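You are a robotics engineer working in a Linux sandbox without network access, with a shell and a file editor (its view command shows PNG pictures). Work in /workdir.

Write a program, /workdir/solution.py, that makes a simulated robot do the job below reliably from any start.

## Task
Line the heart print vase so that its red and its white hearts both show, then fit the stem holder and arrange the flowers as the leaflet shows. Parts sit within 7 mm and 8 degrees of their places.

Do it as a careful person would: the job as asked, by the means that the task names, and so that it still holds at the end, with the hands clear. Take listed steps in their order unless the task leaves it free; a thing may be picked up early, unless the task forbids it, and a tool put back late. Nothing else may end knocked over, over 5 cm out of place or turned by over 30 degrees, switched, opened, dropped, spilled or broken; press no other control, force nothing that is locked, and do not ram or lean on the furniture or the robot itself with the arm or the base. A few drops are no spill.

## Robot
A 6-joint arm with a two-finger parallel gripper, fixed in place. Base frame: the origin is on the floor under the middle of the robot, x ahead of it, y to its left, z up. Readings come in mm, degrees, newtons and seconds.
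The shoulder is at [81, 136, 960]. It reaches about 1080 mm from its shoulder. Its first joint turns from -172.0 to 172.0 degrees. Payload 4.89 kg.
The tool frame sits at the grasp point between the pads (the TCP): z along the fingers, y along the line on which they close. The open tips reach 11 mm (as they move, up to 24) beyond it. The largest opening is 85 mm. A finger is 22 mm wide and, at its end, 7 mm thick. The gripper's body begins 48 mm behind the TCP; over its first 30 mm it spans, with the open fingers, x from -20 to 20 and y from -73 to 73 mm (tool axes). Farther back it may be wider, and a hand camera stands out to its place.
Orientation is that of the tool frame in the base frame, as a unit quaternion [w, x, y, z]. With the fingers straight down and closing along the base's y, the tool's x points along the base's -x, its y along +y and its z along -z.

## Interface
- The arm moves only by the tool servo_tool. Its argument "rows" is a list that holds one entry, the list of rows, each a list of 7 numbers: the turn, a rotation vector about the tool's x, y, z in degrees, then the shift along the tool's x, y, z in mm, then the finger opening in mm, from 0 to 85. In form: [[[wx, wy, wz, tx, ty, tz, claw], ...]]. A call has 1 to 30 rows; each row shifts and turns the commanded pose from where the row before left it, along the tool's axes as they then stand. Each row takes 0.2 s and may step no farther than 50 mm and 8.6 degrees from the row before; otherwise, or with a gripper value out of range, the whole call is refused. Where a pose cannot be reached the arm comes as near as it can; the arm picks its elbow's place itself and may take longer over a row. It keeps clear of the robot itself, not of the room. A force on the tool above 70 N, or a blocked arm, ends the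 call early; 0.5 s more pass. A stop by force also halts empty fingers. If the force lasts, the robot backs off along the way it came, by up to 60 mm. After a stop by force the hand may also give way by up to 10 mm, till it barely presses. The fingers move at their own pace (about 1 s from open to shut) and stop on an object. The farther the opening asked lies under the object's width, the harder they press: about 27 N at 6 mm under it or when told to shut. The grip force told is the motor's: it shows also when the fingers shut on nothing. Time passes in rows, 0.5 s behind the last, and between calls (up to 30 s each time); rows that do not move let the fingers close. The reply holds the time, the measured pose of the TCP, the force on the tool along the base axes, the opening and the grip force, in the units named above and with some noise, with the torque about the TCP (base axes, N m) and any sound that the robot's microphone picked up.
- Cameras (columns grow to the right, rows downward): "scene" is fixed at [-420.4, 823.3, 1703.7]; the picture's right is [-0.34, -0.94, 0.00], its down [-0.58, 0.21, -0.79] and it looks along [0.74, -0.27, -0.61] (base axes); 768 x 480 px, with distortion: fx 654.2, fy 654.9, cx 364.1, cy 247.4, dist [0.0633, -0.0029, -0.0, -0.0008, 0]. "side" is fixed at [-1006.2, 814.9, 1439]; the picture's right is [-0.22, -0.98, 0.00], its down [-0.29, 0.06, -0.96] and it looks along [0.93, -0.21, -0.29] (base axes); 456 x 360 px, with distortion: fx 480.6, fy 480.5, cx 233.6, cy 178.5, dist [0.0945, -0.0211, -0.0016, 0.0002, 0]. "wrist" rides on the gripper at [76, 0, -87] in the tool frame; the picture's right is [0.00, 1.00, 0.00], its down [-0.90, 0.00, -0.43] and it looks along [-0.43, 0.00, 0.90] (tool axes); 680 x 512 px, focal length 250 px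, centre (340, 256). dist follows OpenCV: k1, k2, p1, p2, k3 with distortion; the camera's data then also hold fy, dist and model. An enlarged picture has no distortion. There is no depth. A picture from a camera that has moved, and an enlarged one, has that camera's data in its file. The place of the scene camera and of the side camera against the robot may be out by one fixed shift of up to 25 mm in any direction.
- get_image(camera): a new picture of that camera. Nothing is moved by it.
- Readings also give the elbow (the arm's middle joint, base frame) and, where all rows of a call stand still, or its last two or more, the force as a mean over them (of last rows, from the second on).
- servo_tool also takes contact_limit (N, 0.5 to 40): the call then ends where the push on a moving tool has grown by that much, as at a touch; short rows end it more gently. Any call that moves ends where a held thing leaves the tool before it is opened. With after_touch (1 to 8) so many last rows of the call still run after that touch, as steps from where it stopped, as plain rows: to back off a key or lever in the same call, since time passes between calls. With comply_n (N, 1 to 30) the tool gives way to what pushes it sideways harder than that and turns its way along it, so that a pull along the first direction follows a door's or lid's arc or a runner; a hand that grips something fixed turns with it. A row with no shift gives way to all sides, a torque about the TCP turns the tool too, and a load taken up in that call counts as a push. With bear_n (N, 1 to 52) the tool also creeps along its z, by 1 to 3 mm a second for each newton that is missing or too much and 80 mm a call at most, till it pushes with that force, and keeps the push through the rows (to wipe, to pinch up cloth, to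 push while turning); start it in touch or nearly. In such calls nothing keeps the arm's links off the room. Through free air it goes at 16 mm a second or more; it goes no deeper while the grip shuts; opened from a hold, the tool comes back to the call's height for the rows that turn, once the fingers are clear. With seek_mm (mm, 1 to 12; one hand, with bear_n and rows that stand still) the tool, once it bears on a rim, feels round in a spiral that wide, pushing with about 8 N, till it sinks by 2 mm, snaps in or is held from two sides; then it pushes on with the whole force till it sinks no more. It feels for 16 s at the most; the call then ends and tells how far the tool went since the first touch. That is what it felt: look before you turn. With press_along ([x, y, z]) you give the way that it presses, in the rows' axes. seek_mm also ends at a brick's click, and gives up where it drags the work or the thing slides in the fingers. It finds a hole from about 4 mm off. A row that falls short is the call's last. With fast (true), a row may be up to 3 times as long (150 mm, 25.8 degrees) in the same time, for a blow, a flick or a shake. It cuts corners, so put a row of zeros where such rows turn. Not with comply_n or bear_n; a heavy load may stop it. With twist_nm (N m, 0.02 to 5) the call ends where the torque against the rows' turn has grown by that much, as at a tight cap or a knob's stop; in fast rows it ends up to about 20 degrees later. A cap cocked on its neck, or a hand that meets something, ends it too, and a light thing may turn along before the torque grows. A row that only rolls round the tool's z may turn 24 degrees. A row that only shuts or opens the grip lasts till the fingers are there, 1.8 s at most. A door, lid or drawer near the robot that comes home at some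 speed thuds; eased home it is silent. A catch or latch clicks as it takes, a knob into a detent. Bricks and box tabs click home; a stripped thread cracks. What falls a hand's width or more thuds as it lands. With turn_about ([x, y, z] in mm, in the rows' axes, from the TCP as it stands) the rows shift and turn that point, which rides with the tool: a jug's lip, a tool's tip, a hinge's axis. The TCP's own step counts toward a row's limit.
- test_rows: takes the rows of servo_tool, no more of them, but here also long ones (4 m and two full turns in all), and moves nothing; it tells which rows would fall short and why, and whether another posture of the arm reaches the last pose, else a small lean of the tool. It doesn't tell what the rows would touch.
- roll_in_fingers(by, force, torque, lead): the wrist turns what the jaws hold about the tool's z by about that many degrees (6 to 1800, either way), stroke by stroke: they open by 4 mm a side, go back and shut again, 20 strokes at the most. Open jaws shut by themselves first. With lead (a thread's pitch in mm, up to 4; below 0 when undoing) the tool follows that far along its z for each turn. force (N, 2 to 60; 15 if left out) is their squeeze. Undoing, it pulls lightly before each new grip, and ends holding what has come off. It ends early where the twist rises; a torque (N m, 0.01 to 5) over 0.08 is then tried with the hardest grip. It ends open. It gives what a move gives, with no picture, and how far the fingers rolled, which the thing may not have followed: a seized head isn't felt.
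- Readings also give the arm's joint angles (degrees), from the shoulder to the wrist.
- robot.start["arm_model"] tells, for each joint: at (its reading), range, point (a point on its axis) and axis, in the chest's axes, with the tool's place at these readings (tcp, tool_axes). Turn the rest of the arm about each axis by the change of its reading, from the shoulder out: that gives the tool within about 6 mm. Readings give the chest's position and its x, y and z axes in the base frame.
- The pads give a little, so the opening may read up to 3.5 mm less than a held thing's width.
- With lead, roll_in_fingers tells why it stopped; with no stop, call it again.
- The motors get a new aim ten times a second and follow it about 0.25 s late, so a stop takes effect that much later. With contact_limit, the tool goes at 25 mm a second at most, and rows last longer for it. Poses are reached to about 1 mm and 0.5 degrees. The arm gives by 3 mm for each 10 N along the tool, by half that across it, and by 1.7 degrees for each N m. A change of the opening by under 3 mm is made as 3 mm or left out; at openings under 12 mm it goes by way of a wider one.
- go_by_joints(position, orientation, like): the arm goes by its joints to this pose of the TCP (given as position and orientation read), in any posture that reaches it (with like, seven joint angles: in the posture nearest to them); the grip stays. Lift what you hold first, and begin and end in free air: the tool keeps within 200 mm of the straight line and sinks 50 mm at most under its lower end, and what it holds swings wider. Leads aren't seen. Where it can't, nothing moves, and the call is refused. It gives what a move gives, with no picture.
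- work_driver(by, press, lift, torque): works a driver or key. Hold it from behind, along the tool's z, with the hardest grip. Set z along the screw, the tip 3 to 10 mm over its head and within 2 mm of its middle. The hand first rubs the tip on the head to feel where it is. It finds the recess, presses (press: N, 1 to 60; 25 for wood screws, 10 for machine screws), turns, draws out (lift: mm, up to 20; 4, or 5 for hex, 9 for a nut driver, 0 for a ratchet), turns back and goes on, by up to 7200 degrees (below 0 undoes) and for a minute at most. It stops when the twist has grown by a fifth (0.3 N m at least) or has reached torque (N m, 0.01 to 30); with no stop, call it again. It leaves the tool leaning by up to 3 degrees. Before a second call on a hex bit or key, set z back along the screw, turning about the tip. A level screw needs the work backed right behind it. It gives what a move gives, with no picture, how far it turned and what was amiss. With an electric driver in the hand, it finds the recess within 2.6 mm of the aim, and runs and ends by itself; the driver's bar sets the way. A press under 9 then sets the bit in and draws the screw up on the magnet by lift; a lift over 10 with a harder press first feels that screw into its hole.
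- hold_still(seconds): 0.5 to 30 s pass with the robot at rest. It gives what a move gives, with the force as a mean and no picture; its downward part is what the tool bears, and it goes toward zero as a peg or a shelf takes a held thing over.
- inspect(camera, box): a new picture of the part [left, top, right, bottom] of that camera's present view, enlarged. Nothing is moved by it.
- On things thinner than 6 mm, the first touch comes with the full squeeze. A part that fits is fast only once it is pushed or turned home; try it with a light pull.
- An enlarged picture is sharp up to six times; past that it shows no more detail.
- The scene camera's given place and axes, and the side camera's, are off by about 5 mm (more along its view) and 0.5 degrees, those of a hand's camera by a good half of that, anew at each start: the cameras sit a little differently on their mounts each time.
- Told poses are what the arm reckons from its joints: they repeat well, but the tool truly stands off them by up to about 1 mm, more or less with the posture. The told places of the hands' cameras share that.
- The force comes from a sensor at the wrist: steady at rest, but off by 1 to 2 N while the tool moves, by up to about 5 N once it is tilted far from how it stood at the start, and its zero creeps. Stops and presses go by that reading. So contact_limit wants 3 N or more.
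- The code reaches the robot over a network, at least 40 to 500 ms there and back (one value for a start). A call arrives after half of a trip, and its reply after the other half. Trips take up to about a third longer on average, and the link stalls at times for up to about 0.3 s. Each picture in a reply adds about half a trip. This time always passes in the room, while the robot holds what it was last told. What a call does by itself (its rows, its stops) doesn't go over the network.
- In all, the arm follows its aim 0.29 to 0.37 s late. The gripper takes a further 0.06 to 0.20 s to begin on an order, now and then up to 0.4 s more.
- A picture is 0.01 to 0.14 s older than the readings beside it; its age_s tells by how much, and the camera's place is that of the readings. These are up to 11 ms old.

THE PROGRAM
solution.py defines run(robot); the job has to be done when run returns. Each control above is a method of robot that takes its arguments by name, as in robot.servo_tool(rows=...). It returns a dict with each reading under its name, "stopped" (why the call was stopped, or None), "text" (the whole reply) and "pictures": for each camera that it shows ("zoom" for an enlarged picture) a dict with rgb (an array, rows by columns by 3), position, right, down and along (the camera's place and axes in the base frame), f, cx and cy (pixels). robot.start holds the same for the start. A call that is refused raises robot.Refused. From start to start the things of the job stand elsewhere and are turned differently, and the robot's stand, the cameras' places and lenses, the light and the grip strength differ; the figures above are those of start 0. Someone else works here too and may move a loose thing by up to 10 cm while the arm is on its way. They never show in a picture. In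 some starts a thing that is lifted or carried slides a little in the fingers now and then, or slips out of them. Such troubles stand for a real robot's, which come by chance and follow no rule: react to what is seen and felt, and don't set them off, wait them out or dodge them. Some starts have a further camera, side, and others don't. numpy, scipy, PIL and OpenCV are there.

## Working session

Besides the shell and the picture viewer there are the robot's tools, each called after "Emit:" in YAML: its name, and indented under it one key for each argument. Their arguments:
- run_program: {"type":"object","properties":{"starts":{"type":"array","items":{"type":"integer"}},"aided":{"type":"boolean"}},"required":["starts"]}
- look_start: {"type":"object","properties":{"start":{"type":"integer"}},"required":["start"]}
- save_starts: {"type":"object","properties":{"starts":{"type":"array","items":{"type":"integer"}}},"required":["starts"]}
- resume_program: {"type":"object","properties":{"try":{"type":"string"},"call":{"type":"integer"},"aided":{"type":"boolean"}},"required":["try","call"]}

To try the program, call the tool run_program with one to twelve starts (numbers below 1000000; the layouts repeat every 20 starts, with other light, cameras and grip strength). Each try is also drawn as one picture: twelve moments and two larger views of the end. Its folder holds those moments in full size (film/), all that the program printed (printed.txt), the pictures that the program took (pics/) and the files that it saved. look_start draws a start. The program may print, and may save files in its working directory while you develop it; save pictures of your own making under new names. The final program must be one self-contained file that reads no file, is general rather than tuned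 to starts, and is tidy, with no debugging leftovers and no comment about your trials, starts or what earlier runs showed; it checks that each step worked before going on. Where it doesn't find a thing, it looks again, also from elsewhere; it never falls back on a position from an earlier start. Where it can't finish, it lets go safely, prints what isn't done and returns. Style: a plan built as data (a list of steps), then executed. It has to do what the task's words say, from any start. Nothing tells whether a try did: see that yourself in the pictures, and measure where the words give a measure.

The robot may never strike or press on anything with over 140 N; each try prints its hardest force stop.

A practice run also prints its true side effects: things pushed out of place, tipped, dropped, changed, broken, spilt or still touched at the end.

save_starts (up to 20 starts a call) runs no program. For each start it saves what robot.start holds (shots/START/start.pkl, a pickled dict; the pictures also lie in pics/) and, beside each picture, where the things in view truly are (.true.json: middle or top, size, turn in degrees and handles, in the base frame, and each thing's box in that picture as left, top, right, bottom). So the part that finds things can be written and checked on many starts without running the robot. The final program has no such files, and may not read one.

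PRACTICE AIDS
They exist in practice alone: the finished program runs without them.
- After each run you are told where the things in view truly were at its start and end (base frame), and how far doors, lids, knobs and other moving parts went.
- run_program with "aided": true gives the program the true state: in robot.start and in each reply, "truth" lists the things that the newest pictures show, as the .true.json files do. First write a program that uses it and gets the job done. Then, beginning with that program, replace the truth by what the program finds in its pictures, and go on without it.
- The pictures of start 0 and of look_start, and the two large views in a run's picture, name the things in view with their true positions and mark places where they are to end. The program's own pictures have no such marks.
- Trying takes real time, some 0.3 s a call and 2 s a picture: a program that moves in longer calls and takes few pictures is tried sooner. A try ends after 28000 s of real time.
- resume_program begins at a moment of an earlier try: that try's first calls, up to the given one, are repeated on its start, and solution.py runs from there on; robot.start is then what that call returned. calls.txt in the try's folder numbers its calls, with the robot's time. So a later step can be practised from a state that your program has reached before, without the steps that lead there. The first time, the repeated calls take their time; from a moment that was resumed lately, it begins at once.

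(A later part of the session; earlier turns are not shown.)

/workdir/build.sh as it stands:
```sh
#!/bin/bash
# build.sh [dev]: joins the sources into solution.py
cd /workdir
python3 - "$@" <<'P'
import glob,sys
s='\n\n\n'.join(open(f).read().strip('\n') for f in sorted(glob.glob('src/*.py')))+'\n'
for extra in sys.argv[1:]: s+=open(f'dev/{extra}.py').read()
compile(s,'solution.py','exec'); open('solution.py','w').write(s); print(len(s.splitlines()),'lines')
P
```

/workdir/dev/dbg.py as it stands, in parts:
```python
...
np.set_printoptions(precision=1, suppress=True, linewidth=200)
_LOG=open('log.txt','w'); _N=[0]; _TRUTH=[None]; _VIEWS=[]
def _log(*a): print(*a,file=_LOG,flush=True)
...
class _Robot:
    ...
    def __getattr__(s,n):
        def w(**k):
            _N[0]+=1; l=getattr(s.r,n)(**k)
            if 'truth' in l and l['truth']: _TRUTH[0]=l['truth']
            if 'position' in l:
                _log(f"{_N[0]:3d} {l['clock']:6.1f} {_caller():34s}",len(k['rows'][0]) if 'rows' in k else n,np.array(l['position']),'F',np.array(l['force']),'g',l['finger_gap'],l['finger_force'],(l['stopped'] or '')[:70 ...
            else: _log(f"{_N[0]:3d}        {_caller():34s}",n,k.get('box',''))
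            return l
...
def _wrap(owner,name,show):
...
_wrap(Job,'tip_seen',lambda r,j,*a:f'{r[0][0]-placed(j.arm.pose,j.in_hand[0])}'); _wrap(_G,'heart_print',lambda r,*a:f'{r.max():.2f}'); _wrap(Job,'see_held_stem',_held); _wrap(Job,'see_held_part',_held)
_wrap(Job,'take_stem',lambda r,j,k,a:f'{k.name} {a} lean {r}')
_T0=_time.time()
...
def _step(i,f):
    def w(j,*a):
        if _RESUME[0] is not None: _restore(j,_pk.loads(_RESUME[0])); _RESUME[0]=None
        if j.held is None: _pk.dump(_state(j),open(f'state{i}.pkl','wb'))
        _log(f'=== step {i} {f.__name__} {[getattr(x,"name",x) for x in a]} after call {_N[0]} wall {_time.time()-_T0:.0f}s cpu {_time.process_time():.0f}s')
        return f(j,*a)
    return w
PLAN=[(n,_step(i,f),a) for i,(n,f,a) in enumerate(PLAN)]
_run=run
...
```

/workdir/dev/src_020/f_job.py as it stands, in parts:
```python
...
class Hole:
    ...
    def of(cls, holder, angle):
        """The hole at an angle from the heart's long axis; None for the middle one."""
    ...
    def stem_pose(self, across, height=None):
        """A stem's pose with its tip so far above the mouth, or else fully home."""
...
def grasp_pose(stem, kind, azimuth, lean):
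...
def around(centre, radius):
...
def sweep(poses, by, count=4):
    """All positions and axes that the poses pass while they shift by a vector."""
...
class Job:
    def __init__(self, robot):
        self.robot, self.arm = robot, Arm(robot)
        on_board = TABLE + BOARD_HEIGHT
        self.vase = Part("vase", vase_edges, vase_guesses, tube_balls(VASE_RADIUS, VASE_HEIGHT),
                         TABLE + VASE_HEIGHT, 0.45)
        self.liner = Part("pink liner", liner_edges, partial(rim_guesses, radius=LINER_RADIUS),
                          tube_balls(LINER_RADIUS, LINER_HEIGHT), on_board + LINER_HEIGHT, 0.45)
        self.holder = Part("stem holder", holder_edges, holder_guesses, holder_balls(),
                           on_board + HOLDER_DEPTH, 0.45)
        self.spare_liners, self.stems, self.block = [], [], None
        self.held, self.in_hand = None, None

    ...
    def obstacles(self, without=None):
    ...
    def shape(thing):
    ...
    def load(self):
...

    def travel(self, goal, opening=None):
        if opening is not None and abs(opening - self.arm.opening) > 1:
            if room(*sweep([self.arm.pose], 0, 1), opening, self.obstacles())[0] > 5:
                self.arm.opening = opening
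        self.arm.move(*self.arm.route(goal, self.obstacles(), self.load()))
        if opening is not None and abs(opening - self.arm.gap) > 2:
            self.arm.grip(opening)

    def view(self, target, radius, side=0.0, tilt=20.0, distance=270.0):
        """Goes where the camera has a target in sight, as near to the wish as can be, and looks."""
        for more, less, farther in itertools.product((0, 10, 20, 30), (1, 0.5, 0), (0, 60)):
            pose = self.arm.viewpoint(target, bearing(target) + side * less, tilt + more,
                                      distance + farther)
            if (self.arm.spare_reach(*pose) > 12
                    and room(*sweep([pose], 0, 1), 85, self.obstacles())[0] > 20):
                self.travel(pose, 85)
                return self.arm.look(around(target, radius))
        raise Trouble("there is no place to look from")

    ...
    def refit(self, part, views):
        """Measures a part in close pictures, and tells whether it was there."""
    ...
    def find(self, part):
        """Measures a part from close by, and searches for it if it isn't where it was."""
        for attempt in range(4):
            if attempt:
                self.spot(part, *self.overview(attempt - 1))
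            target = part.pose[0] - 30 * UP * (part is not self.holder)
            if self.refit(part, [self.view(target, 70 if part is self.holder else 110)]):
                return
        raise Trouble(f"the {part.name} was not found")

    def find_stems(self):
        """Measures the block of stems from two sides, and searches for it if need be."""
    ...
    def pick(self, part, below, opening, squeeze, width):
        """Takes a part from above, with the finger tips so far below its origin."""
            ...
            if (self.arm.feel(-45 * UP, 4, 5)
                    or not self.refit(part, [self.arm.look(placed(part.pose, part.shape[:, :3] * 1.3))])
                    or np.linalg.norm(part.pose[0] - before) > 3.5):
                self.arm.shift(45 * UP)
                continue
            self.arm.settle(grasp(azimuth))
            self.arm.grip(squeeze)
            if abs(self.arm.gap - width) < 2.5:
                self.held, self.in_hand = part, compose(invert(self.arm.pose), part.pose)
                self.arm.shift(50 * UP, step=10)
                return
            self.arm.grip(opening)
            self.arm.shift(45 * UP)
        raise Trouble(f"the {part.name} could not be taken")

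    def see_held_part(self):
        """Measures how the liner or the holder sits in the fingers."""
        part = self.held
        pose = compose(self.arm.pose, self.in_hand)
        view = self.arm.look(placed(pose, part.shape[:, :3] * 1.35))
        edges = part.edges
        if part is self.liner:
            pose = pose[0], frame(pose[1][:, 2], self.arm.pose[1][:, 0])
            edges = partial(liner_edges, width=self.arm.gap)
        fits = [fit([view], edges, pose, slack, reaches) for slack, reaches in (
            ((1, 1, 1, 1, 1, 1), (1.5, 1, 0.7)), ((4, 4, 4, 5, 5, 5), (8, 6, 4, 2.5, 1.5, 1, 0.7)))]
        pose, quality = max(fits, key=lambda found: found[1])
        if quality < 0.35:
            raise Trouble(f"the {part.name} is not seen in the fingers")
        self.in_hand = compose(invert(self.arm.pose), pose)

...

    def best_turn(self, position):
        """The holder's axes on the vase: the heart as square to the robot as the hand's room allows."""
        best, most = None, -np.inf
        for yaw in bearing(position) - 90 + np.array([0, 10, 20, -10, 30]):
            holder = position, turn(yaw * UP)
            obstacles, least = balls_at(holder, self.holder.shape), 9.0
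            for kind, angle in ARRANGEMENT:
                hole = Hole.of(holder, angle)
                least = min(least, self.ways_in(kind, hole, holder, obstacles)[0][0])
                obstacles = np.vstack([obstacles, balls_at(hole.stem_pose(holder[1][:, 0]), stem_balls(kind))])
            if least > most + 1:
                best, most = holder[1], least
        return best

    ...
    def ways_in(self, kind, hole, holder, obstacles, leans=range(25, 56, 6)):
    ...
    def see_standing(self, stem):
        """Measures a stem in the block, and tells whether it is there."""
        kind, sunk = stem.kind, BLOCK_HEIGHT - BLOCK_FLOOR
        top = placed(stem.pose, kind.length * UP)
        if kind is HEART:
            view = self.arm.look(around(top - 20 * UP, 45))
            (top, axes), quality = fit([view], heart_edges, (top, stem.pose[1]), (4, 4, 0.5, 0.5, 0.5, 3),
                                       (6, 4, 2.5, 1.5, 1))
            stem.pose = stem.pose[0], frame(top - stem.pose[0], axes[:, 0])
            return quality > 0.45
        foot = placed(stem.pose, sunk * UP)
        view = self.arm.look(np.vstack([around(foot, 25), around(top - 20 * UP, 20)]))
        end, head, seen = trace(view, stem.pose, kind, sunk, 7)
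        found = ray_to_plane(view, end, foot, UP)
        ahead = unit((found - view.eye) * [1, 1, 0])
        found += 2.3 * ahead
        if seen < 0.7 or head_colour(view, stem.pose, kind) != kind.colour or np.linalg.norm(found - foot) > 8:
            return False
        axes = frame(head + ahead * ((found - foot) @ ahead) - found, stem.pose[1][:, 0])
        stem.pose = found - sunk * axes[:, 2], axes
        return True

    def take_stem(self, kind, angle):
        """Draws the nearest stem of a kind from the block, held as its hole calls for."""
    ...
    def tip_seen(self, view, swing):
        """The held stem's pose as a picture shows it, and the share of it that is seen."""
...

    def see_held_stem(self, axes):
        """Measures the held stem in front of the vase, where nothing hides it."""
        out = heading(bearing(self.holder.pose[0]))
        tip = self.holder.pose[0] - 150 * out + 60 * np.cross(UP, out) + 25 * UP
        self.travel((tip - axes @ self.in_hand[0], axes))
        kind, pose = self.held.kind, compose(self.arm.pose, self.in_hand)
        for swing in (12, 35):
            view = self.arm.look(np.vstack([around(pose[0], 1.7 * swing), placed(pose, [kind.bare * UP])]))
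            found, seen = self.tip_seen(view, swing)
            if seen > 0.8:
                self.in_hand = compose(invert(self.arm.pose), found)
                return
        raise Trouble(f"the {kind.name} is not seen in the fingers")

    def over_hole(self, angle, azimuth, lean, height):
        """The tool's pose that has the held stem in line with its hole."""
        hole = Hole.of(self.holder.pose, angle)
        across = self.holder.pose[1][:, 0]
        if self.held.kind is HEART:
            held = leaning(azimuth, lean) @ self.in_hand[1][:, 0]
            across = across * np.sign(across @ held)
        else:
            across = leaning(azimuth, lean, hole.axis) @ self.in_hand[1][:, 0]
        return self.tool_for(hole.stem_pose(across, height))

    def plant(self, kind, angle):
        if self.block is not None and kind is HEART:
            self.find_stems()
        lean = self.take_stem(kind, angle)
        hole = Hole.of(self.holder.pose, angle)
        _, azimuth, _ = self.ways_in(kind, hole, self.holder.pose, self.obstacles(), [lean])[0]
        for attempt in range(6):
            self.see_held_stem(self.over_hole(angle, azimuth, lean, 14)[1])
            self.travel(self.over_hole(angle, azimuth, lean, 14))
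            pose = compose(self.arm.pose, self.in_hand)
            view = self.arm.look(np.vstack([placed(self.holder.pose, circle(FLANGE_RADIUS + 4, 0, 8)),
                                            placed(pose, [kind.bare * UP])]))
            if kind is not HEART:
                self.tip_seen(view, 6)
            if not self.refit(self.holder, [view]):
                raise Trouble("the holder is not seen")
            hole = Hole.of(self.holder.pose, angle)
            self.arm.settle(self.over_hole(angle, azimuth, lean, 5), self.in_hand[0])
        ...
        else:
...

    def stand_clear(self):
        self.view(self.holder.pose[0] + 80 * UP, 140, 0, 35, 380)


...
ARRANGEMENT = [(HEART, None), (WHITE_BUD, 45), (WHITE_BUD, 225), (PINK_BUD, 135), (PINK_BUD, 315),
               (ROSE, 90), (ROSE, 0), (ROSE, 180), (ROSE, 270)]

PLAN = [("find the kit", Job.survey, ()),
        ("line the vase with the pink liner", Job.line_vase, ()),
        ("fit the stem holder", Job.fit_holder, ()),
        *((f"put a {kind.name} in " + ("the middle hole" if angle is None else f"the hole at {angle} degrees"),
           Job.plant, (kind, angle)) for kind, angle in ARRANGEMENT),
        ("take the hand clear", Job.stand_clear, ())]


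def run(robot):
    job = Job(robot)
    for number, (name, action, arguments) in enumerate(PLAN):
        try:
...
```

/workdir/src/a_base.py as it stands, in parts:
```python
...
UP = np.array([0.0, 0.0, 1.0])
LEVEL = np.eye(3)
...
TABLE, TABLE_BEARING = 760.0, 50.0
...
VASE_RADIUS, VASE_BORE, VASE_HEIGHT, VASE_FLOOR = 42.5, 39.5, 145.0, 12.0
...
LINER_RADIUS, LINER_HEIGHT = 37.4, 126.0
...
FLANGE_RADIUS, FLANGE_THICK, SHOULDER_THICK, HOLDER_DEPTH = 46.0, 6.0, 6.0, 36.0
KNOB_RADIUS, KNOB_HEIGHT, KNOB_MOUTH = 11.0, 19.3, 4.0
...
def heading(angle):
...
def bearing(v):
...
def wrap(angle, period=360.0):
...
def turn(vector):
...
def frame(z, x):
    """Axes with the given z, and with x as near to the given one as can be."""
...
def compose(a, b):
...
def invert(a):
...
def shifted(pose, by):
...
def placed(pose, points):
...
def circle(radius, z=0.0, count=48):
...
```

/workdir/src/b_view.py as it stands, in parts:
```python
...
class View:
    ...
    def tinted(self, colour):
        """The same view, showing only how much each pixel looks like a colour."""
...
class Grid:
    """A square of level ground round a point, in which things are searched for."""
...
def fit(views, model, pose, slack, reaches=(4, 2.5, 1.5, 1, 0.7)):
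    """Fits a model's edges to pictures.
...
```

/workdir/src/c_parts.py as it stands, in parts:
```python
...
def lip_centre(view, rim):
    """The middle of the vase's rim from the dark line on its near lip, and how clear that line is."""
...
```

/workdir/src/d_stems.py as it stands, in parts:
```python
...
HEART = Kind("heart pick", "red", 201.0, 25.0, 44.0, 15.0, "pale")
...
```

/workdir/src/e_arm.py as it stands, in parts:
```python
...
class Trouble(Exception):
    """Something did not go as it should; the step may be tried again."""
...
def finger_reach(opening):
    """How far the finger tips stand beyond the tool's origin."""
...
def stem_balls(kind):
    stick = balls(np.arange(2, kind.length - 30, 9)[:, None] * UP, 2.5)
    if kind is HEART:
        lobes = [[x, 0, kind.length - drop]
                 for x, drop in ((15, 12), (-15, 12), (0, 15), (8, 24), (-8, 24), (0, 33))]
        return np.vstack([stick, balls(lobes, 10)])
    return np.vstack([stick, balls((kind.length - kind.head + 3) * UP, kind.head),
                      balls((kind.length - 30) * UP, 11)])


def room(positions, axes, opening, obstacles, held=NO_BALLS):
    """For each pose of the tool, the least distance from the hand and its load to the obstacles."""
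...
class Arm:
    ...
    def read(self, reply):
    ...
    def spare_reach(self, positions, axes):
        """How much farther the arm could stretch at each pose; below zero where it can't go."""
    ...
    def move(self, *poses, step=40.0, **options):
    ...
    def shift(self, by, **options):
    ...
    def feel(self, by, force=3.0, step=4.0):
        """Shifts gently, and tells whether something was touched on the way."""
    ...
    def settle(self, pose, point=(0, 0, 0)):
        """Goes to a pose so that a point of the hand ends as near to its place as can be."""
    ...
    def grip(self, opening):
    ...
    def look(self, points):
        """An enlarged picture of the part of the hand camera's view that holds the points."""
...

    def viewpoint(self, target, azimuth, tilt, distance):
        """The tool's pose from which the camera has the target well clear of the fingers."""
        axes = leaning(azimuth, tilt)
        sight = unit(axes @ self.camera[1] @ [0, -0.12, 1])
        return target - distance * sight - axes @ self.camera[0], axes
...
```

View /workdir/v/a.png

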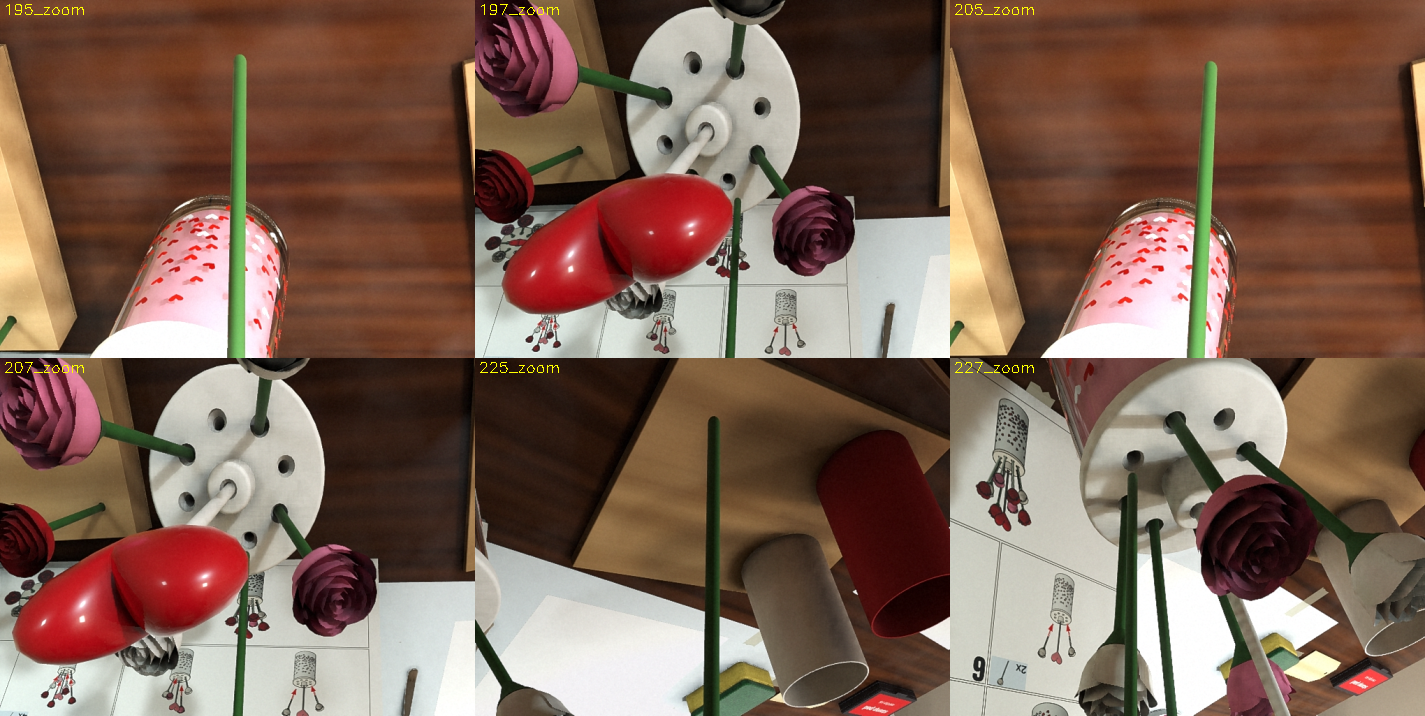

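```bash
cd /workdir && python3 - <<'P'
def sub(f,a,b,n=1):
    s=open(f).read(); assert s.count(a)==n,(f,a,s.count(a)); open(f,'w').write(s.replace(a,b))
def cut(f,a,b,new):
    s=open(f).read(); i=s.index(a); j=s.index(b,i); open(f,'w').write(s[:i]+new+s[j:])
F='src/f_job.py'
cut(F,'    def see_held_part(','    def best_turn(','''    def see_held_part(self, beside=np.zeros((0, 3))):
        """Measures how the liner or the holder sits in the fingers, and gives the picture."""
        part = self.held
        pose = compose(self.arm.pose, self.in_hand)
        view = self.arm.look(np.vstack([placed(pose, part.shape[:, :3] * 1.35), beside]))
        edges = part.edges
        if part is self.liner:
            pose = pose[0], frame(pose[1][:, 2], self.arm.pose[1][:, 0])
            edges = partial(liner_edges, width=self.arm.gap)
        fits = [fit([view], edges, pose, slack, reaches) for slack, reaches in (
            ((1, 1, 1, 1, 1, 1), (1.5, 1, 0.7)), ((4, 4, 4, 5, 5, 5), (8, 6, 4, 2.5, 1.5, 1, 0.7)))]
        pose, quality = max(fits, key=lambda found: found[1])
        if quality < 0.35:
            raise Trouble(f"the {part.name} is not seen in the fingers")
        self.in_hand = compose(invert(self.arm.pose), pose)
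        return view

    def tool_for(self, pose):
        return compose(pose, invert(self.in_hand))

    def let_go(self, opening, away):
        self.held.pose = compose(self.arm.pose, self.in_hand)
        self.held = None
        self.arm.grip(opening)
        self.arm.shift(away, step=15)

    def over_vase(self, height, axes):
        """Brings the held part so high over the vase's rim, and measures both in one picture."""
        for _ in range(3):
            rim = self.vase.pose[0]
            self.travel(self.tool_for((rim + height * UP, axes)))
            rim, clearness = lip_centre(self.see_held_part(rim + circle(VASE_RADIUS + 12)), rim)
            if clearness > 0.17:
                self.vase.pose = rim, LEVEL
                return rim
            self.find(self.vase)
        raise Trouble("the vase is not seen under the hand")

    def nest(self, pose, drop, sink, play, force):
        """Lowers a round foot, `drop` below the held part's origin, by `sink` into an opening.

        At `pose` the foot is level with the opening, and in its middle as far as can be
        seen. It is set down at one spot after another, the likeliest first, till it sinks.
        """
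        def hits(offset):
            return np.exp(-(np.linalg.norm((spots - offset)[..., :2], axis=-1) / play) ** 4)

        spots = Grid(np.zeros(2), 6, 0.3).points.reshape(-1, 3)
        chance, foot = (4 + (spots ** 2).sum(1)) ** -3, placed(self.in_hand, -drop * UP)
        self.arm.settle(self.tool_for(shifted(pose, 5 * UP)), foot)
        for count in range(30):
            self.arm.feel(-(sink + 7) * UP, force * (1 + count / 20), 2)
            offset = placed(self.arm.pose, foot) - placed(pose, -drop * UP)
            if offset[2] < -0.55 * sink:
                return
            chance *= 1 - 0.8 * hits(offset)
            spot = spots[np.argmax(hits(spots[:, None]) @ chance)]
            self.arm.move(shifted(self.arm.pose, (4 - offset[2]) * UP),
                          shifted(self.arm.pose, spot + 4 * UP - offset))
        self.arm.shift(45 * UP, step=10)
        raise Trouble(f"the {self.held.name} does not go in")

    def see_lining(self):
        """The liner's pose in the vase."""
        self.find(self.vase)
        seat = np.append(self.vase.pose[0][:2], TABLE + VASE_FLOOR + LINER_HEIGHT), LEVEL
        view = self.arm.look(around(seat[0] - 40 * UP, 90))
        pose, quality = fit([view.tinted("pink")], liner_outline, seat, (2, 2, 0.5, 0.3, 0.3, 0.01))
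        if quality < 0.4:
            raise Trouble("the liner is not seen in the vase")
        return pose

    def line_vase(self):
        if not self.held:
            self.find(self.vase)
            self.pick(self.liner, 14, 85, 69, 71)
        axes = turn((bearing(self.vase.pose[0]) + 180) * UP)
        rim = self.over_vase(LINER_HEIGHT + 25, axes)
        self.nest((rim + LINER_HEIGHT * UP, axes), LINER_HEIGHT, 14, 1.4, 3)
        tips = placed(self.arm.pose, finger_reach(self.arm.gap) * UP)
        self.arm.feel((rim[2] + 7 - tips[2]) * UP, 4, 5)
        self.let_go(85, 50 * UP)
        self.liner.pose = self.see_lining()

    def fit_holder(self):
        off_centre = (self.liner.pose[0] - self.vase.pose[0]) * [1, 1, 0]
        if not self.held:
            self.pick(self.holder, 12 - KNOB_HEIGHT, 45, 14, 2 * KNOB_RADIUS)
        axes = self.best_turn(self.vase.pose[0] + FLANGE_THICK * UP)
        seat = self.over_vase(FLANGE_THICK + 55, axes) + FLANGE_THICK * UP, axes
        liner_below = VASE_HEIGHT - VASE_FLOOR - LINER_HEIGHT
        plug = HOLDER_DEPTH - FLANGE_THICK - liner_below
        self.nest(shifted(seat, off_centre / 2 + plug * UP), HOLDER_DEPTH, 11, 1.5, 4)
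        for _ in range(3):
            self.nest(shifted(seat, SHOULDER_THICK * UP), FLANGE_THICK, SHOULDER_THICK, 0.8, 8)
            self.arm.feel(-8 * UP, 14, 1.5)
            self.see_held_part()
            if placed(self.arm.pose, self.in_hand[0])[2] < seat[0][2] + 3:
                break
        else:
            self.arm.shift(45 * UP, step=10)
            raise Trouble("the holder does not go home")
        self.let_go(45, 45 * UP)
        self.holder.height = seat[0][2]
        self.find(self.holder)

''')
sub(F,'''                self.held, self.in_hand = part, compose(invert(self.arm.pose), part.pose)
''','''                if part is self.liner:
                    part.pose = part.pose[0], frame(UP, self.arm.pose[1][:, 0])
                self.held, self.in_hand = part, compose(invert(self.arm.pose), part.pose)
''')
cut(F,'''        if kind is HEART:
            view = self.arm.look(around(top''','        foot = placed(stem.pose, sunk','''        if kind is HEART:
            view = self.arm.look(around(top - 20 * UP, 45))
            pose, quality = max((fit([view], heart_edges, (stem.pose[0], stem.pose[1] @ turn(yaw * UP)),
                                     (1.5, 1.5, 0.5, 1.5, 1.5, 15), (6, 4, 2.5, 1.5, 1))
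                                 for yaw in (0, -15, 15)), key=lambda found: found[1])
            if quality > 0.7:
                stem.pose = pose
            return quality > 0.7
''')
cut(F,'    def see_held_stem(','    def over_hole(','''    def see_held_stem(self, axes):
        """Measures the held stem in front of the vase, where nothing hides it, till two looks agree."""
        kind, out = self.held.kind, heading(bearing(self.holder.pose[0]))
        for side, swing in ((60, 12), (35, 35), (80, 12), (10, 12), (60, 35), (35, 12)):
            tip = self.holder.pose[0] - 150 * out + side * np.cross(UP, out) + 25 * UP
            self.travel((tip - axes @ self.in_hand[0], axes))
            pose = compose(self.arm.pose, self.in_hand)
            view = self.arm.look(np.vstack([around(pose[0], 1.7 * swing), placed(pose, [kind.bare * UP])]))
            found, seen = self.tip_seen(view, swing)
            if seen > 0.8:
                self.in_hand = compose(invert(self.arm.pose), found)
                if np.linalg.norm(found[0] - pose[0]) < 3:
                    return
        raise Trouble(f"the {kind.name} is not seen in the fingers")

''')
cut(F,'    def plant(','    def stand_clear(','''    def aim(self, angle, azimuth, lean):
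        """Brings the held stem's tip just over its hole."""
        kind, doubted = self.held.kind, None
        for _ in range(5):
            self.see_held_stem(self.over_hole(angle, azimuth, lean, 14)[1])
            self.travel(self.over_hole(angle, azimuth, lean, 14))
            pose = compose(self.arm.pose, self.in_hand)
            view = self.arm.look(np.vstack([placed(self.holder.pose, circle(FLANGE_RADIUS + 4, 0, 8)),
                                            placed(pose, [kind.bare * UP])]))
            if not self.refit(self.holder, [view]):
                self.arm.shift(40 * pose[1][:, 2])
                self.find(self.holder)
                continue
            found, seen = self.tip_seen(view, 8) if kind is not HEART else (pose, 0)
            confirmed = doubted is not None and np.linalg.norm(doubted - self.in_hand[0]) < 2
            if seen > 0.8 and 2.5 < np.linalg.norm(found[0] - pose[0]) < 16 and not confirmed:
                doubted = self.in_hand[0]
                continue
            self.arm.settle(self.over_hole(angle, azimuth, lean, 5), self.in_hand[0])
            return
        raise Trouble(f"the {kind.name} could not be brought over its hole")

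    def push_in(self, hole):
        """Lowers the held stem till it meets something, and gives its tip's depth in the hole."""
        def depth():
            return (hole.mouth - placed(self.arm.pose, self.in_hand[0])) @ hole.axis

        if depth() > 9 or not self.arm.feel((depth() - 9) * hole.axis, 3, 2):
            self.arm.feel((depth() - hole.depth - 10) * hole.axis, 3, 3)
        return depth()

    def take_again(self, stem, azimuth, lean):
        """Grips a stem that stands in the holder, with the open fingers already about its head."""
        self.arm.settle(grasp_pose(stem.pose, stem.kind, azimuth, lean))
        self.arm.grip(stem.kind.squeeze)
        self.held, self.in_hand = stem, compose(invert(self.arm.pose), stem.pose)

    def plant(self, kind, angle):
        if not self.held:
            self.lean = self.take_stem(kind, angle)
        stem, depths = self.held, []
        for _ in range(6):
            hole = Hole.of(self.holder.pose, angle)
            _, azimuth, lean = self.ways_in(kind, hole, self.holder.pose, self.obstacles(), [self.lean])[0]
            self.aim(angle, azimuth, lean)
            hole = Hole.of(self.holder.pose, angle)
            depth = self.push_in(hole)
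            if abs(depth - hole.depth - 1) < 4:
                break
            if depth > 15 and any(abs(depth - before) < 5 for before in depths):
                # It is in its hole, but binds or has slid in the fingers: a fresh grip frees it.
                self.arm.grip(2 * kind.head + 10)
                stem.pose = hole.stem_pose(self.holder.pose[1][:, 0], -min(depth, hole.depth))
                self.take_again(stem, azimuth, lean)
                self.push_in(hole)
                break
            depths.append(depth)
            self.arm.shift((depth + 14) * hole.axis, step=10)
        else:
            raise Trouble(f"the {kind.name} does not go into its hole")
        self.let_go(2 * kind.head + 10, 45 * hole.axis)
        stem.pose = hole.stem_pose(self.holder.pose[1][:, 0])

    def square_heart(self):
        """Turns the heart in its hole till it lies along the line of two opposite holes."""
        heart = next(stem for stem in self.stems if stem.kind is HEART)
        wanted = bearing(self.holder.pose[1][:, 0])
        for _ in range(4):
            azimuth = wanted + 90 + wrap(bearing(heart.pose[1][:, 0]) - wanted, 180)
            self.travel(shifted(grasp_pose(heart.pose, HEART, azimuth, 31), 45 * UP), 2 * HEART.head + 10)
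            if not self.see_standing(heart):
                raise Trouble("the heart is not seen in the holder")
            error = wrap(bearing(heart.pose[1][:, 0]) - wanted, 180)
            if abs(error) < 3:
                return
            self.arm.settle(shifted(grasp_pose(heart.pose, HEART, wanted + 90 + error, 31), 45 * UP))
            self.arm.feel(-45 * UP, 4, 5)
            self.take_again(heart, wanted + 90 + error, 31)
            self.arm.move(self.tool_for((heart.pose[0], heart.pose[1] @ turn(-error * UP))))
            self.let_go(2 * HEART.head + 10, 45 * UP)
        raise Trouble("the heart stays askew")

''')
sub(F,'''            if attempt:
                self.find_stems()
            stem = min(''','''            if attempt or kind is HEART:
                self.find_stems()
            stem = min(''')
sub(F,'self.held, self.in_hand = None, None','self.held, self.in_hand, self.lean = None, None, None')
sub(F,'''            pose = self.arm.viewpoint(target, bearing(target) + side * less, tilt + more,
                                      distance + farther)
            if (self.arm.spare_reach(*pose) > 12
                    and room(*sweep([pose], 0, 1), 85, self.obstacles())[0] > 20):
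                self.travel(pose, 85)
''','''            pose = self.arm.viewpoint(target, bearing(target) + side * less, tilt + more,
                                      distance + farther + 70 * bool(self.held), 0.6 * bool(self.held))
            if (self.arm.spare_reach(*pose) > 12
                    and room(*sweep([pose], 0, 1), 85, self.obstacles(), self.load())[0] > 20):
                self.travel(pose, 85)
''')
sub(F,'''    def travel(self, goal, opening=None):
''','''    def travel(self, goal, opening=None):
        """Goes to a pose by a clear way; empty fingers take the given opening."""
        opening = None if self.held else opening
''')
sub('src/e_arm.py','''    def viewpoint(self, target, azimuth, tilt, distance):''','''    def viewpoint(self, target, azimuth, tilt, distance, aside):''')
sub('src/e_arm.py','[0, -0.12, 1]','[aside, -0.12, 1]')
cut(F,'PLAN = [','def run(','''PLAN = [("find the kit", Job.survey, ()),
        ("line the vase with the pink liner", Job.line_vase, ()),
        ("fit the stem holder", Job.fit_holder, ()),
        ("put the heart pick in the middle hole", Job.plant, ARRANGEMENT[0]),
        ("square the heart with the holes", Job.square_heart, ()),
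        *((f"put a {kind.name} in the hole at {angle} degrees", Job.plant, (kind, angle))
          for kind, angle in ARRANGEMENT[1:]),
        ("take the hand clear", Job.stand_clear, ())]


''')
D='dev/dbg.py'
sub(D,"_wrap(Job,'take_stem'","_wrap(_G,'lip_centre',lambda r,v,p:f'{r[0]} d{r[0]-p} {r[1]:.2f}'); _wrap(Job,'push_in',lambda r,*a:f'depth {r:.1f}')\n_wrap(Job,'nest',lambda r,j,p,*a:f'in at {placed(j.arm.pose,j.in_hand[0])-p[0]}')\n_wrap(Job,'take_stem'")
sub(D,"""        return f(j,*a)
    return w
PLAN""","""        try: return f(j,*a)
        except Exception as e: _log('!!!',repr(e)); raise
    return w
PLAN""")
# log true things that moved
sub(D,"if 'truth' in l and l['truth']: _TRUTH[0]=l['truth']","""if 'truth' in l and l['truth']:
                _TRUTH[0]=l['truth']; _ALL.append((_N[0],l['truth'])); _pk.dump(_ALL,open('truths.pkl','wb'))""")
sub(D,"_VIEWS=[]","_ALL=[]")
P
./build.sh dbg
```

```text
1530 lines
```

Emit:
run_program:
  starts: [11,12,13,14,15,16,17,18]
  aided: true

```text
start 11: the program ran to its end; ended at 456 s after 264 calls; force stops 0; side effects: none; picture: runs/030_start11/film.png
truly, at the start (base frame, mm): heart print vase middle [517.0, 645.0, 833.0], turned 43.0 degrees; pink card liner middle [401.0, 827.0, 831.0], turned -37.0 degrees; stem holder middle [337.0, 742.0, 796.0], turned -37.0 degrees; heart pick middle [675.0, 549.0, 864.0], turned -30.0 degrees; red rose middle [608.0, 587.0, 847.0], turned -30.0 degrees; white rosebud middle [548.0, 478.0, 831.0], turned -30.0 degrees; red rose middle [739.0, 513.0, 847.0], turned -30.0 degrees; pink rosebud middle [611.0, 442.0, 831.0], turned -30.0 degrees; red rose middle [577.0, 533.0, 848.0], turned -30.0 degrees; white rosebud middle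 [677.0, 405.0, 831.0], turned -30.0 degrees; red rose middle [707.0, 457.0, 848.0], turned -30.0 degrees; pink rosebud middle [642.0, 495.0, 831.0], turned -30.0 degrees
truly, at the end (base frame, mm): heart print vase middle [517.0, 646.0, 833.0], turned 44.0 degrees; pink card liner middle [517.0, 646.0, 835.0], turned -34.0 degrees; stem holder middle [517.0, 646.0, 903.0], turned -35.0 degrees; heart pick middle [518.0, 644.0, 994.0], turned -35.0 degrees; red rose middle [479.0, 669.0, 960.0], turned -110.0 degrees; white rosebud middle [554.0, 652.0, 944.0], turned 57.0 degrees; red rose middle [491.0, 611.0, 960.0], turned -60.0 degrees; pink rosebud middle [509.0, 684.0, 944.0], turned -95.0 degrees; red rose middle [542.0, 681.0, 960.0], turned -60.0 degrees; white rosebud middle [479.0, 639.0, 944.0], turned -41.0 degrees; red rose middle [552.0, 621.0, 960.0], turned 76.0 degrees; pink rosebud middle [522.0, 608.0, 944.0], turned 24.0 degrees
truly, parts that move: butterfly box flap turns from 0 (shut) to 95 (open) degrees: -0 at the start, -0 to -0 on the way, -0 at the end
All done.

start 12: the program ran to its end; ended at 377 s after 242 calls; force stops 0; side effects: none; picture: runs/030_start12/film.png
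truly, at the start (base frame, mm): heart print vase middle [499.0, 663.0, 833.0], turned 21.0 degrees; pink card liner middle [433.0, 815.0, 831.0], turned -36.0 degrees; stem holder middle [371.0, 729.0, 796.0], turned -36.0 degrees; heart pick middle [700.0, 546.0, 864.0], turned -37.0 degrees; red rose middle [638.0, 592.0, 847.0], turned -37.0 degrees; white rosebud middle [565.0, 492.0, 831.0], turned -37.0 degrees; red rose middle [759.0, 501.0, 847.0], turned -37.0 degrees; pink rosebud middle [623.0, 447.0, 830.0], turned -37.0 degrees; red rose middle [601.0, 543.0, 848.0], turned -37.0 degrees; white rosebud middle [683.0, 403.0, 831.0], turned -37.0 degrees; red rose middle [720.0, 451.0, 848.0], turned -37.0 degrees; pink rosebud middle [660.0, 496.0, 831.0], turned -37.0 degrees
truly, at the end (base frame, mm): heart print vase middle [499.0, 663.0, 833.0], turned 21.0 degrees; pink card liner middle [499.0, 662.0, 835.0], turned -36.0 degrees; stem holder middle [499.0, 662.0, 904.0], turned -36.0 degrees; heart pick middle [501.0, 662.0, 994.0], turned -36.0 degrees; red rose middle [463.0, 688.0, 961.0], turned -83.0 degrees; white rosebud middle [536.0, 669.0, 945.0], turned 55.0 degrees; red rose middle [472.0, 627.0, 961.0], turned 35.0 degrees; pink rosebud middle [494.0, 700.0, 945.0], turned -97.0 degrees; red rose middle [526.0, 696.0, 961.0], turned -51.0 degrees; white rosebud middle [461.0, 655.0, 945.0], turned -45.0 degrees; red rose middle [533.0, 635.0, 961.0], turned 29.0 degrees; pink rosebud middle [503.0, 624.0, 944.0], turned 28.0 degrees
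truly, parts that move: butterfly box flap turns from 0 (shut) to 95 (open) degrees: -0 at the start, -0 to -0 on the way, -0 at the end; easel strut turns from 0 (shut) to 45 (open) degrees: 45.2 at the start, 45.2 to 45.2 on the way, 45.2 at the end
All done.

start 13: the program ran to its end; ended at 423 s after 265 calls; force stops 0; side effects: none; picture: runs/030_start13/film.png
truly, at the start (base frame, mm): heart print vase middle [494.0, 669.0, 833.0], turned 51.0 degrees; pink card liner middle [360.0, 860.0, 831.0], turned -43.0 degrees; stem holder middle [287.0, 783.0, 796.0], turned -43.0 degrees; heart pick middle [695.0, 543.0, 864.0], turned -48.0 degrees; red rose middle [643.0, 599.0, 847.0], turned -48.0 degrees; white rosebud middle [551.0, 515.0, 831.0], turned -48.0 degrees; red rose middle [743.0, 487.0, 847.0], turned -48.0 degrees; pink rosebud middle [601.0, 461.0, 831.0], turned -48.0 degrees; red rose middle [597.0, 558.0, 848.0], turned -48.0 degrees; white rosebud middle [651.0, 405.0, 831.0], turned -48.0 degrees; red rose middle [696.0, 445.0, 848.0], turned -48.0 degrees; pink rosebud middle [646.0, 501.0, 831.0], turned -48.0 degrees
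truly, at the end (base frame, mm): heart print vase middle [494.0, 669.0, 833.0], turned 50.0 degrees; pink card liner middle [495.0, 669.0, 835.0], turned -45.0 degrees; stem holder middle [495.0, 668.0, 903.0], turned -37.0 degrees; heart pick middle [492.0, 668.0, 994.0], turned -37.0 degrees; red rose middle [458.0, 693.0, 960.0], turned -87.0 degrees; white rosebud middle [533.0, 673.0, 944.0], turned 45.0 degrees; red rose middle [468.0, 634.0, 960.0], turned -81.0 degrees; pink rosebud middle [488.0, 706.0, 944.0], turned -123.0 degrees; red rose middle [521.0, 703.0, 960.0], turned -60.0 degrees; white rosebud middle [457.0, 661.0, 944.0], turned -39.0 degrees; red rose middle [530.0, 642.0, 960.0], turned 9.0 degrees; pink rosebud middle [499.0, 631.0, 944.0], turned 38.0 degrees
truly, parts that move: butterfly box flap turns from 0 (shut) to 95 (open) degrees: -0 at the start, -0 to -0 on the way, -0 at the end
All done.

start 14: the program ran to its end; ended at 447 s after 253 calls; force stops 0; side effects: none; picture: runs/030_start14/film.png
truly, at the start (base frame, mm): heart print vase middle [498.0, 699.0, 833.0], turned 32.0 degrees; pink card liner middle [396.0, 812.0, 831.0], turned -45.0 degrees; stem holder middle [322.0, 736.0, 796.0], turned -45.0 degrees; heart pick middle [709.0, 535.0, 864.0], turned -50.0 degrees; red rose middle [659.0, 594.0, 847.0], turned -50.0 degrees; white rosebud middle [564.0, 514.0, 831.0], turned -51.0 degrees; red rose middle [755.0, 478.0, 847.0], turned -50.0 degrees; pink rosebud middle [611.0, 457.0, 831.0], turned -50.0 degrees; red rose middle [612.0, 555.0, 848.0], turned -51.0 degrees; white rosebud middle [659.0, 400.0, 831.0], turned -50.0 degrees; red rose middle [706.0, 438.0,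 848.0], turned -51.0 degrees; pink rosebud middle [658.0, 496.0, 831.0], turned -51.0 degrees
truly, at the end (base frame, mm): heart print vase middle [498.0, 699.0, 833.0], turned 32.0 degrees; pink card liner middle [498.0, 699.0, 836.0], turned -44.0 degrees; stem holder middle [498.0, 700.0, 903.0], turned -36.0 degrees; heart pick middle [501.0, 700.0, 994.0], turned -36.0 degrees; red rose middle [462.0, 724.0, 960.0], turned -80.0 degrees; white rosebud middle [536.0, 704.0, 944.0], turned 52.0 degrees; red rose middle [473.0, 664.0, 960.0], turned -93.0 degrees; pink rosebud middle [491.0, 737.0, 944.0], turned -119.0 degrees; red rose middle [525.0, 735.0, 960.0], turned -48.0 degrees; white rosebud middle [460.0, 695.0, 944.0], turned -43.0 degrees; red rose middle [532.0, 672.0, 960.0], turned 9.0 degrees; pink rosebud middle [504.0, 662.0, 944.0], turned 23.0 degrees
truly, parts that move: butterfly box flap turns from 0 (shut) to 95 (open) degrees: -0 at the start, -0 to -0 on the way, -0 at the end; easel strut turns from 0 (shut) to 45 (open) degrees: 45.2 at the start, 45.2 to 45.2 on the way, 45.2 at the end
All done.

start 15: the program ran to its end; ended at 368 s after 240 calls; force stops 0; side effects: none; picture: runs/030_start15/film.png
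truly, at the start (base frame, mm): heart print vase middle [528.0, 676.0, 833.0], turned 13.0 degrees; pink card liner middle [404.0, 817.0, 831.0], turned -41.0 degrees; stem holder middle [335.0, 737.0, 796.0], turned -41.0 degrees; heart pick middle [683.0, 544.0, 864.0], turned -44.0 degrees; red rose middle [628.0, 596.0, 847.0], turned -44.0 degrees; white rosebud middle [543.0, 506.0, 831.0], turned -44.0 degrees; red rose middle [736.0, 492.0, 847.0], turned -44.0 degrees; pink rosebud middle [596.0, 455.0, 831.0], turned -44.0 degrees; red rose middle [585.0, 552.0, 848.0], turned -44.0 degrees; white rosebud middle [650.0, 403.0, 831.0], turned -44.0 degrees; red rose middle [692.0, 446.0, 848.0], turned -44.0 degrees; pink rosebud middle [638.0, 499.0, 831.0], turned -44.0 degrees
truly, at the end (base frame, mm): heart print vase middle [528.0, 676.0, 833.0], turned 13.0 degrees; pink card liner middle [528.0, 676.0, 835.0], turned -38.0 degrees; stem holder middle [528.0, 676.0, 903.0], turned -38.0 degrees; heart pick middle [529.0, 673.0, 994.0], turned -38.0 degrees; red rose middle [493.0, 702.0, 960.0], turned -112.0 degrees; white rosebud middle [566.0, 679.0, 944.0], turned 46.0 degrees; red rose middle [500.0, 642.0, 960.0], turned 29.0 degrees; pink rosebud middle [524.0, 714.0, 944.0], turned -99.0 degrees; red rose middle [554.0, 711.0, 960.0], turned -24.0 degrees; white rosebud middle [490.0, 671.0, 944.0], turned -53.0 degrees; red rose middle [561.0, 647.0, 960.0], turned 12.0 degrees; pink rosebud middle [532.0, 638.0, 944.0], turned 47.0 degrees
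truly, parts that move: butterfly box flap turns from 0 (shut) to 95 (open) degrees: -0 at the start, -0 to -0 on the way, -0 at the end
All done.

start 16: the program ran to its end; ended at 347 s after 225 calls; force stops 0; side effects: none; picture: runs/030_start16/film.png
truly, at the start (base frame, mm): heart print vase middle [503.0, 707.0, 833.0], turned 46.0 degrees; pink card liner middle [414.0, 843.0, 831.0], turned -39.0 degrees; stem holder middle [347.0, 761.0, 796.0], turned -39.0 degrees; heart pick middle [689.0, 534.0, 864.0], turned -41.0 degrees; red rose middle [631.0, 584.0, 847.0], turned -41.0 degrees; white rosebud middle [550.0, 489.0, 831.0], turned -41.0 degrees; red rose middle [744.0, 485.0, 847.0], turned -41.0 degrees; pink rosebud middle [605.0, 441.0, 831.0], turned -41.0 degrees; red rose middle [591.0, 538.0, 848.0], turned -41.0 degrees; white rosebud middle [662.0, 391.0, 831.0], turned -41.0 degrees; red rose middle [702.0, 437.0, 848.0], turned -41.0 degrees; pink rosebud middle [646.0, 487.0, 831.0], turned -41.0 degrees
truly, at the end (base frame, mm): heart print vase middle [503.0, 707.0, 833.0], turned 46.0 degrees; pink card liner middle [504.0, 708.0, 835.0], turned -34.0 degrees; stem holder middle [504.0, 707.0, 903.0], turned -36.0 degrees; heart pick middle [501.0, 707.0, 994.0], turned -36.0 degrees; red rose middle [467.0, 731.0, 960.0], turned -72.0 degrees; white rosebud middle [542.0, 712.0, 944.0], turned 45.0 degrees; red rose middle [478.0, 671.0, 960.0], turned 38.0 degrees; pink rosebud middle [497.0, 745.0, 944.0], turned -96.0 degrees; red rose middle [529.0, 742.0, 960.0], turned -28.0 degrees; white rosebud middle [466.0, 701.0, 944.0], turned -45.0 degrees; red rose middle [538.0, 680.0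, 960.0], turned 6.0 degrees; pink rosebud middle [509.0, 669.0, 944.0], turned 23.0 degrees
truly, parts that move: butterfly box flap turns from 0 (shut) to 95 (open) degrees: -0 at the start, -0 to -0 on the way, -0 at the end; easel strut turns from 0 (shut) to 45 (open) degrees: 45.2 at the start, 45.2 to 45.2 on the way, 45.2 at the end
All done.

start 17: the program ran to its end; ended at 405 s after 266 calls; force stops 0; side effects: none; picture: runs/030_start17/film.png
truly, at the start (base frame, mm): heart print vase middle [479.0, 688.0, 833.0], turned 24.0 degrees; pink card liner middle [377.0, 841.0, 831.0], turned -58.0 degrees; stem holder middle [287.0, 785.0, 796.0], turned -58.0 degrees; heart pick middle [699.0, 544.0, 864.0], turned -50.0 degrees; red rose middle [649.0, 602.0, 847.0], turned -50.0 degrees; white rosebud middle [555.0, 522.0, 831.0], turned -50.0 degrees; red rose middle [746.0, 487.0, 847.0], turned -50.0 degrees; pink rosebud middle [603.0, 465.0, 830.0], turned -50.0 degrees; red rose middle [602.0, 564.0, 848.0], turned -50.0 degrees; white rosebud middle [651.0, 408.0, 830.0], turned -50.0 degrees; red rose middle [697.0, 447.0, 848.0], turned -50.0 degrees; pink rosebud middle [649.0, 505.0, 831.0], turned -50.0 degrees
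truly, at the end (base frame, mm): heart print vase middle [479.0, 689.0, 833.0], turned 23.0 degrees; pink card liner middle [478.0, 689.0, 835.0], turned -59.0 degrees; stem holder middle [479.0, 689.0, 903.0], turned -36.0 degrees; heart pick middle [482.0, 689.0, 994.0], turned -36.0 degrees; red rose middle [443.0, 714.0, 960.0], turned -63.0 degrees; white rosebud middle [517.0, 694.0, 944.0], turned 50.0 degrees; red rose middle [453.0, 654.0, 960.0], turned -93.0 degrees; pink rosebud middle [471.0, 727.0, 944.0], turned -118.0 degrees; red rose middle [504.0, 725.0, 960.0], turned -50.0 degrees; white rosebud middle [441.0, 683.0, 944.0], turned -47.0 degrees; red rose middle [513.0, 662.0, 960.0], turned 11.0 degrees; pink rosebud middle [484.0, 651.0, 944.0], turned 26.0 degrees
truly, parts that move: butterfly box flap turns from 0 (shut) to 95 (open) degrees: -0 at the start, -0 to -0 on the way, -0 at the end
All done.

start 18: the program ran to its end; ended at 508 s after 289 calls; force stops 0; side effects: none; picture: runs/030_start18/film.png
truly, at the start (base frame, mm): heart print vase middle [520.0, 639.0, 833.0], turned 44.0 degrees; pink card liner middle [402.0, 822.0, 831.0], turned -41.0 degrees; stem holder middle [333.0, 742.0, 796.0], turned -41.0 degrees; heart pick middle [693.0, 559.0, 864.0], turned -45.0 degrees; red rose middle [638.0, 611.0, 847.0], turned -45.0 degrees; white rosebud middle [552.0, 522.0, 831.0], turned -45.0 degrees; red rose middle [745.0, 506.0, 847.0], turned -44.0 degrees; pink rosebud middle [604.0, 471.0, 831.0], turned -45.0 degrees; red rose middle [595.0, 568.0, 848.0], turned -45.0 degrees; white rosebud middle [658.0, 419.0, 831.0], turned -45.0 degrees; red rose middle [700.0, 461.0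, 848.0], turned -45.0 degrees; pink rosebud middle [647.0, 514.0, 831.0], turned -45.0 degrees
truly, at the end (base frame, mm): heart print vase middle [521.0, 640.0, 833.0], turned 42.0 degrees; pink card liner middle [521.0, 639.0, 835.0], turned -55.0 degrees; stem holder middle [521.0, 639.0, 903.0], turned -40.0 degrees; heart pick middle [524.0, 639.0, 994.0], turned -40.0 degrees; red rose middle [487.0, 667.0, 960.0], turned -116.0 degrees; white rosebud middle [559.0, 641.0, 944.0], turned 51.0 degrees; red rose middle [494.0, 605.0, 960.0], turned 24.0 degrees; pink rosebud middle [518.0, 677.0, 944.0], turned -105.0 degrees; red rose middle [550.0, 672.0, 960.0], turned -84.0 degrees; white rosebud middle [483.0, 635.0, 944.0], turned -47.0 degrees; red rose middle [553.0, 609.0, 960.0], turned 6.0 degrees; pink rosebud middle [523.0, 601.0, 944.0], turned 18.0 degrees
truly, parts that move: butterfly box flap turns from 0 (shut) to 95 (open) degrees: -0 at the start, -0 to -0 on the way, -0 at the end
All done.
```

```bash
cd /workdir && cat > dev/summ.py <<'P'
import sys,glob,re,pickle,os,numpy as np
np.set_printoptions(precision=1,suppress=True)
V=lambda s:np.array(re.split('[ ,]+',s.strip()),float)
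for d in sorted(glob.glob(f'runs/{sys.argv[1]}*')):
    if not os.path.exists(d+'/log.txt'): continue
    L=open(d+'/log.txt').read().split('\n'); out=[]; n=0; looks=0
    for i,l in enumerate(L):
        if l.startswith('=== step'): out.append('|'+l.split()[2]); looks=0
        elif 'feel<nest' in l: n+=1
        elif '> nest' in l: v=V(re.search(r'\[(.*?)\]',l).group(1)); out.append(f'n{n}({v[0]:.1f},{v[1]:.1f})'); n=0
        elif '> lip_centre' in l: out.append('lip'+l.split()[-1] if not l.endswith('s) ') else 'lip'+l.split()[-2])
        elif '> push_in' in l: out.append('d'+l.split()[3].split('.')[0])
        elif '> tip_seen' in l:
            e=np.linalg.norm(V(re.search(r'\[(.*?)\]',l).group(1))); free='see_held_stem' in L[i-2]; s=float(L[i-1].split('seen=')[1][:4])
            if e>2.5 or s<.8: out.append(f"{'F' if free else 'H'}{e:.0f}{'?' if s<.8 else ''}")
        elif '> find_block' in l: out.append('B')
        elif 'look<overview' in l: out.append('o')
        elif 'take_again' in l and 'grip<' in l: out.append('REGRIP')
        elif l.startswith('!!!'): out.append(l)
        elif 'thud' in l or 'left the tool' in l: out.append('SND:'+l[-60:])
    print(d[5:],' '.join(out))
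    if os.path.exists(d+'/truths.pkl'):
        T=pickle.load(open(d+'/truths.pkl','rb')); last={}
        for c,t in T:
            for x in t:
                if x['name'] in('heart print vase','red card liner','white card liner') or 'block' in x['name'] or 'board' in x['name']:
                    p=np.array(x['centre']); 
                    if x['name'] in last and np.linalg.norm(p-last[x['name']])>4: print('    moved',c,x['name'],p-last[x['name']])
                    last[x['name']]=p
P
python3 dev/summ.py 030
```

```text
030_start11 |0 o o o B |1 SND:row 3: the held thing left the tool; the commanded pose is   lip0.24 n1(0.3,-0.3) |2 lip0.54 n1(-0.7,-0.4) n13(-1.2,-1.3) |3 B d38 |4 |5 d34 |6 d33 |7 d34 |8 d34 |9 H31 d34 |10 d33 |11 d34 |12 d34 |13
030_start12 |0 o o o B |1 SND:row 3: the held thing left the tool; the commanded pose is   lip0.28 n1(0.6,-0.2) |2 lip0.47 n1(0.3,-0.2) n4(-0.2,0.4) |3 B d38 |4 |5 d33 |6 d32 |7 d33 |8 d32 |9 d33 |10 d33 |11 d33 |12 d33 |13
030_start13 |0 o o o B |1 lip0.39 n1(-0.9,-1.0) |2 lip0.45 n1(-0.1,-0.9) n5(-0.3,-0.6) |3 B F4 d38 |4 REGRIP |5 d33 |6 d33 |7 d33 |8 d33 |9 H4 F4 d33 |10 H8 F8 d35 |11 d32 |12 H9 F8 d35 |13
030_start14 |0 o o o B |1 lip0.43 n1(0.9,0.5) |2 lip0.35 n1(0.4,-0.4) n1(0.2,-0.1) |3 B d37 |4 |5 d33 |6 d33 |7 d33 |8 d33 |9 H9? d26 H9? d24 REGRIP d24 |10 d32 |11 d33 |12 d32 |13
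030_start15 |0 o o o B |1 lip0.28 n1(0.0,-1.1) |2 lip0.34 n1(-0.1,-0.5) n1(0.7,0.1) |3 B d38 |4 |5 d34 |6 d33 |7 d33 |8 d33 |9 d34 |10 d33 |11 d34 |12 d34 |13
030_start16 |0 o o o B |1 lip0.35 n1(-0.4,-0.2) |2 lip0.46 n1(-0.7,-0.6) n1(-0.0,0.3) |3 B d38 |4 |5 d34 |6 d34 |7 d34 |8 d34 |9 H9? d34 |10 d34 |11 d34 |12 d32 |13
030_start17 |0 o o o B |1 lip0.40 n1(0.9,0.5) |2 lip0.41 n1(-0.1,-0.0) n14(0.6,1.5) n1(-0.1,0.1) |3 B d37 |4 |5 d34 |6 d33 |7 d33 |8 d33 |9 H54 d34 |10 F4 d37 |11 d34 |12 d33 |13
030_start18 |0 o o o B |1 lip0.33 n1(0.2,-0.9) |2 lip0.53 n1(-0.1,-1.0) n9(0.6,-0.3) |3 B d38 |4 |5 d34 |6 d34 |7 d34 |8 d34 |9 H76 d35 |10 F7 d36 |11 H3 H5 H4 d0 F7 H6 F7 d35 |12 d34 |13
```

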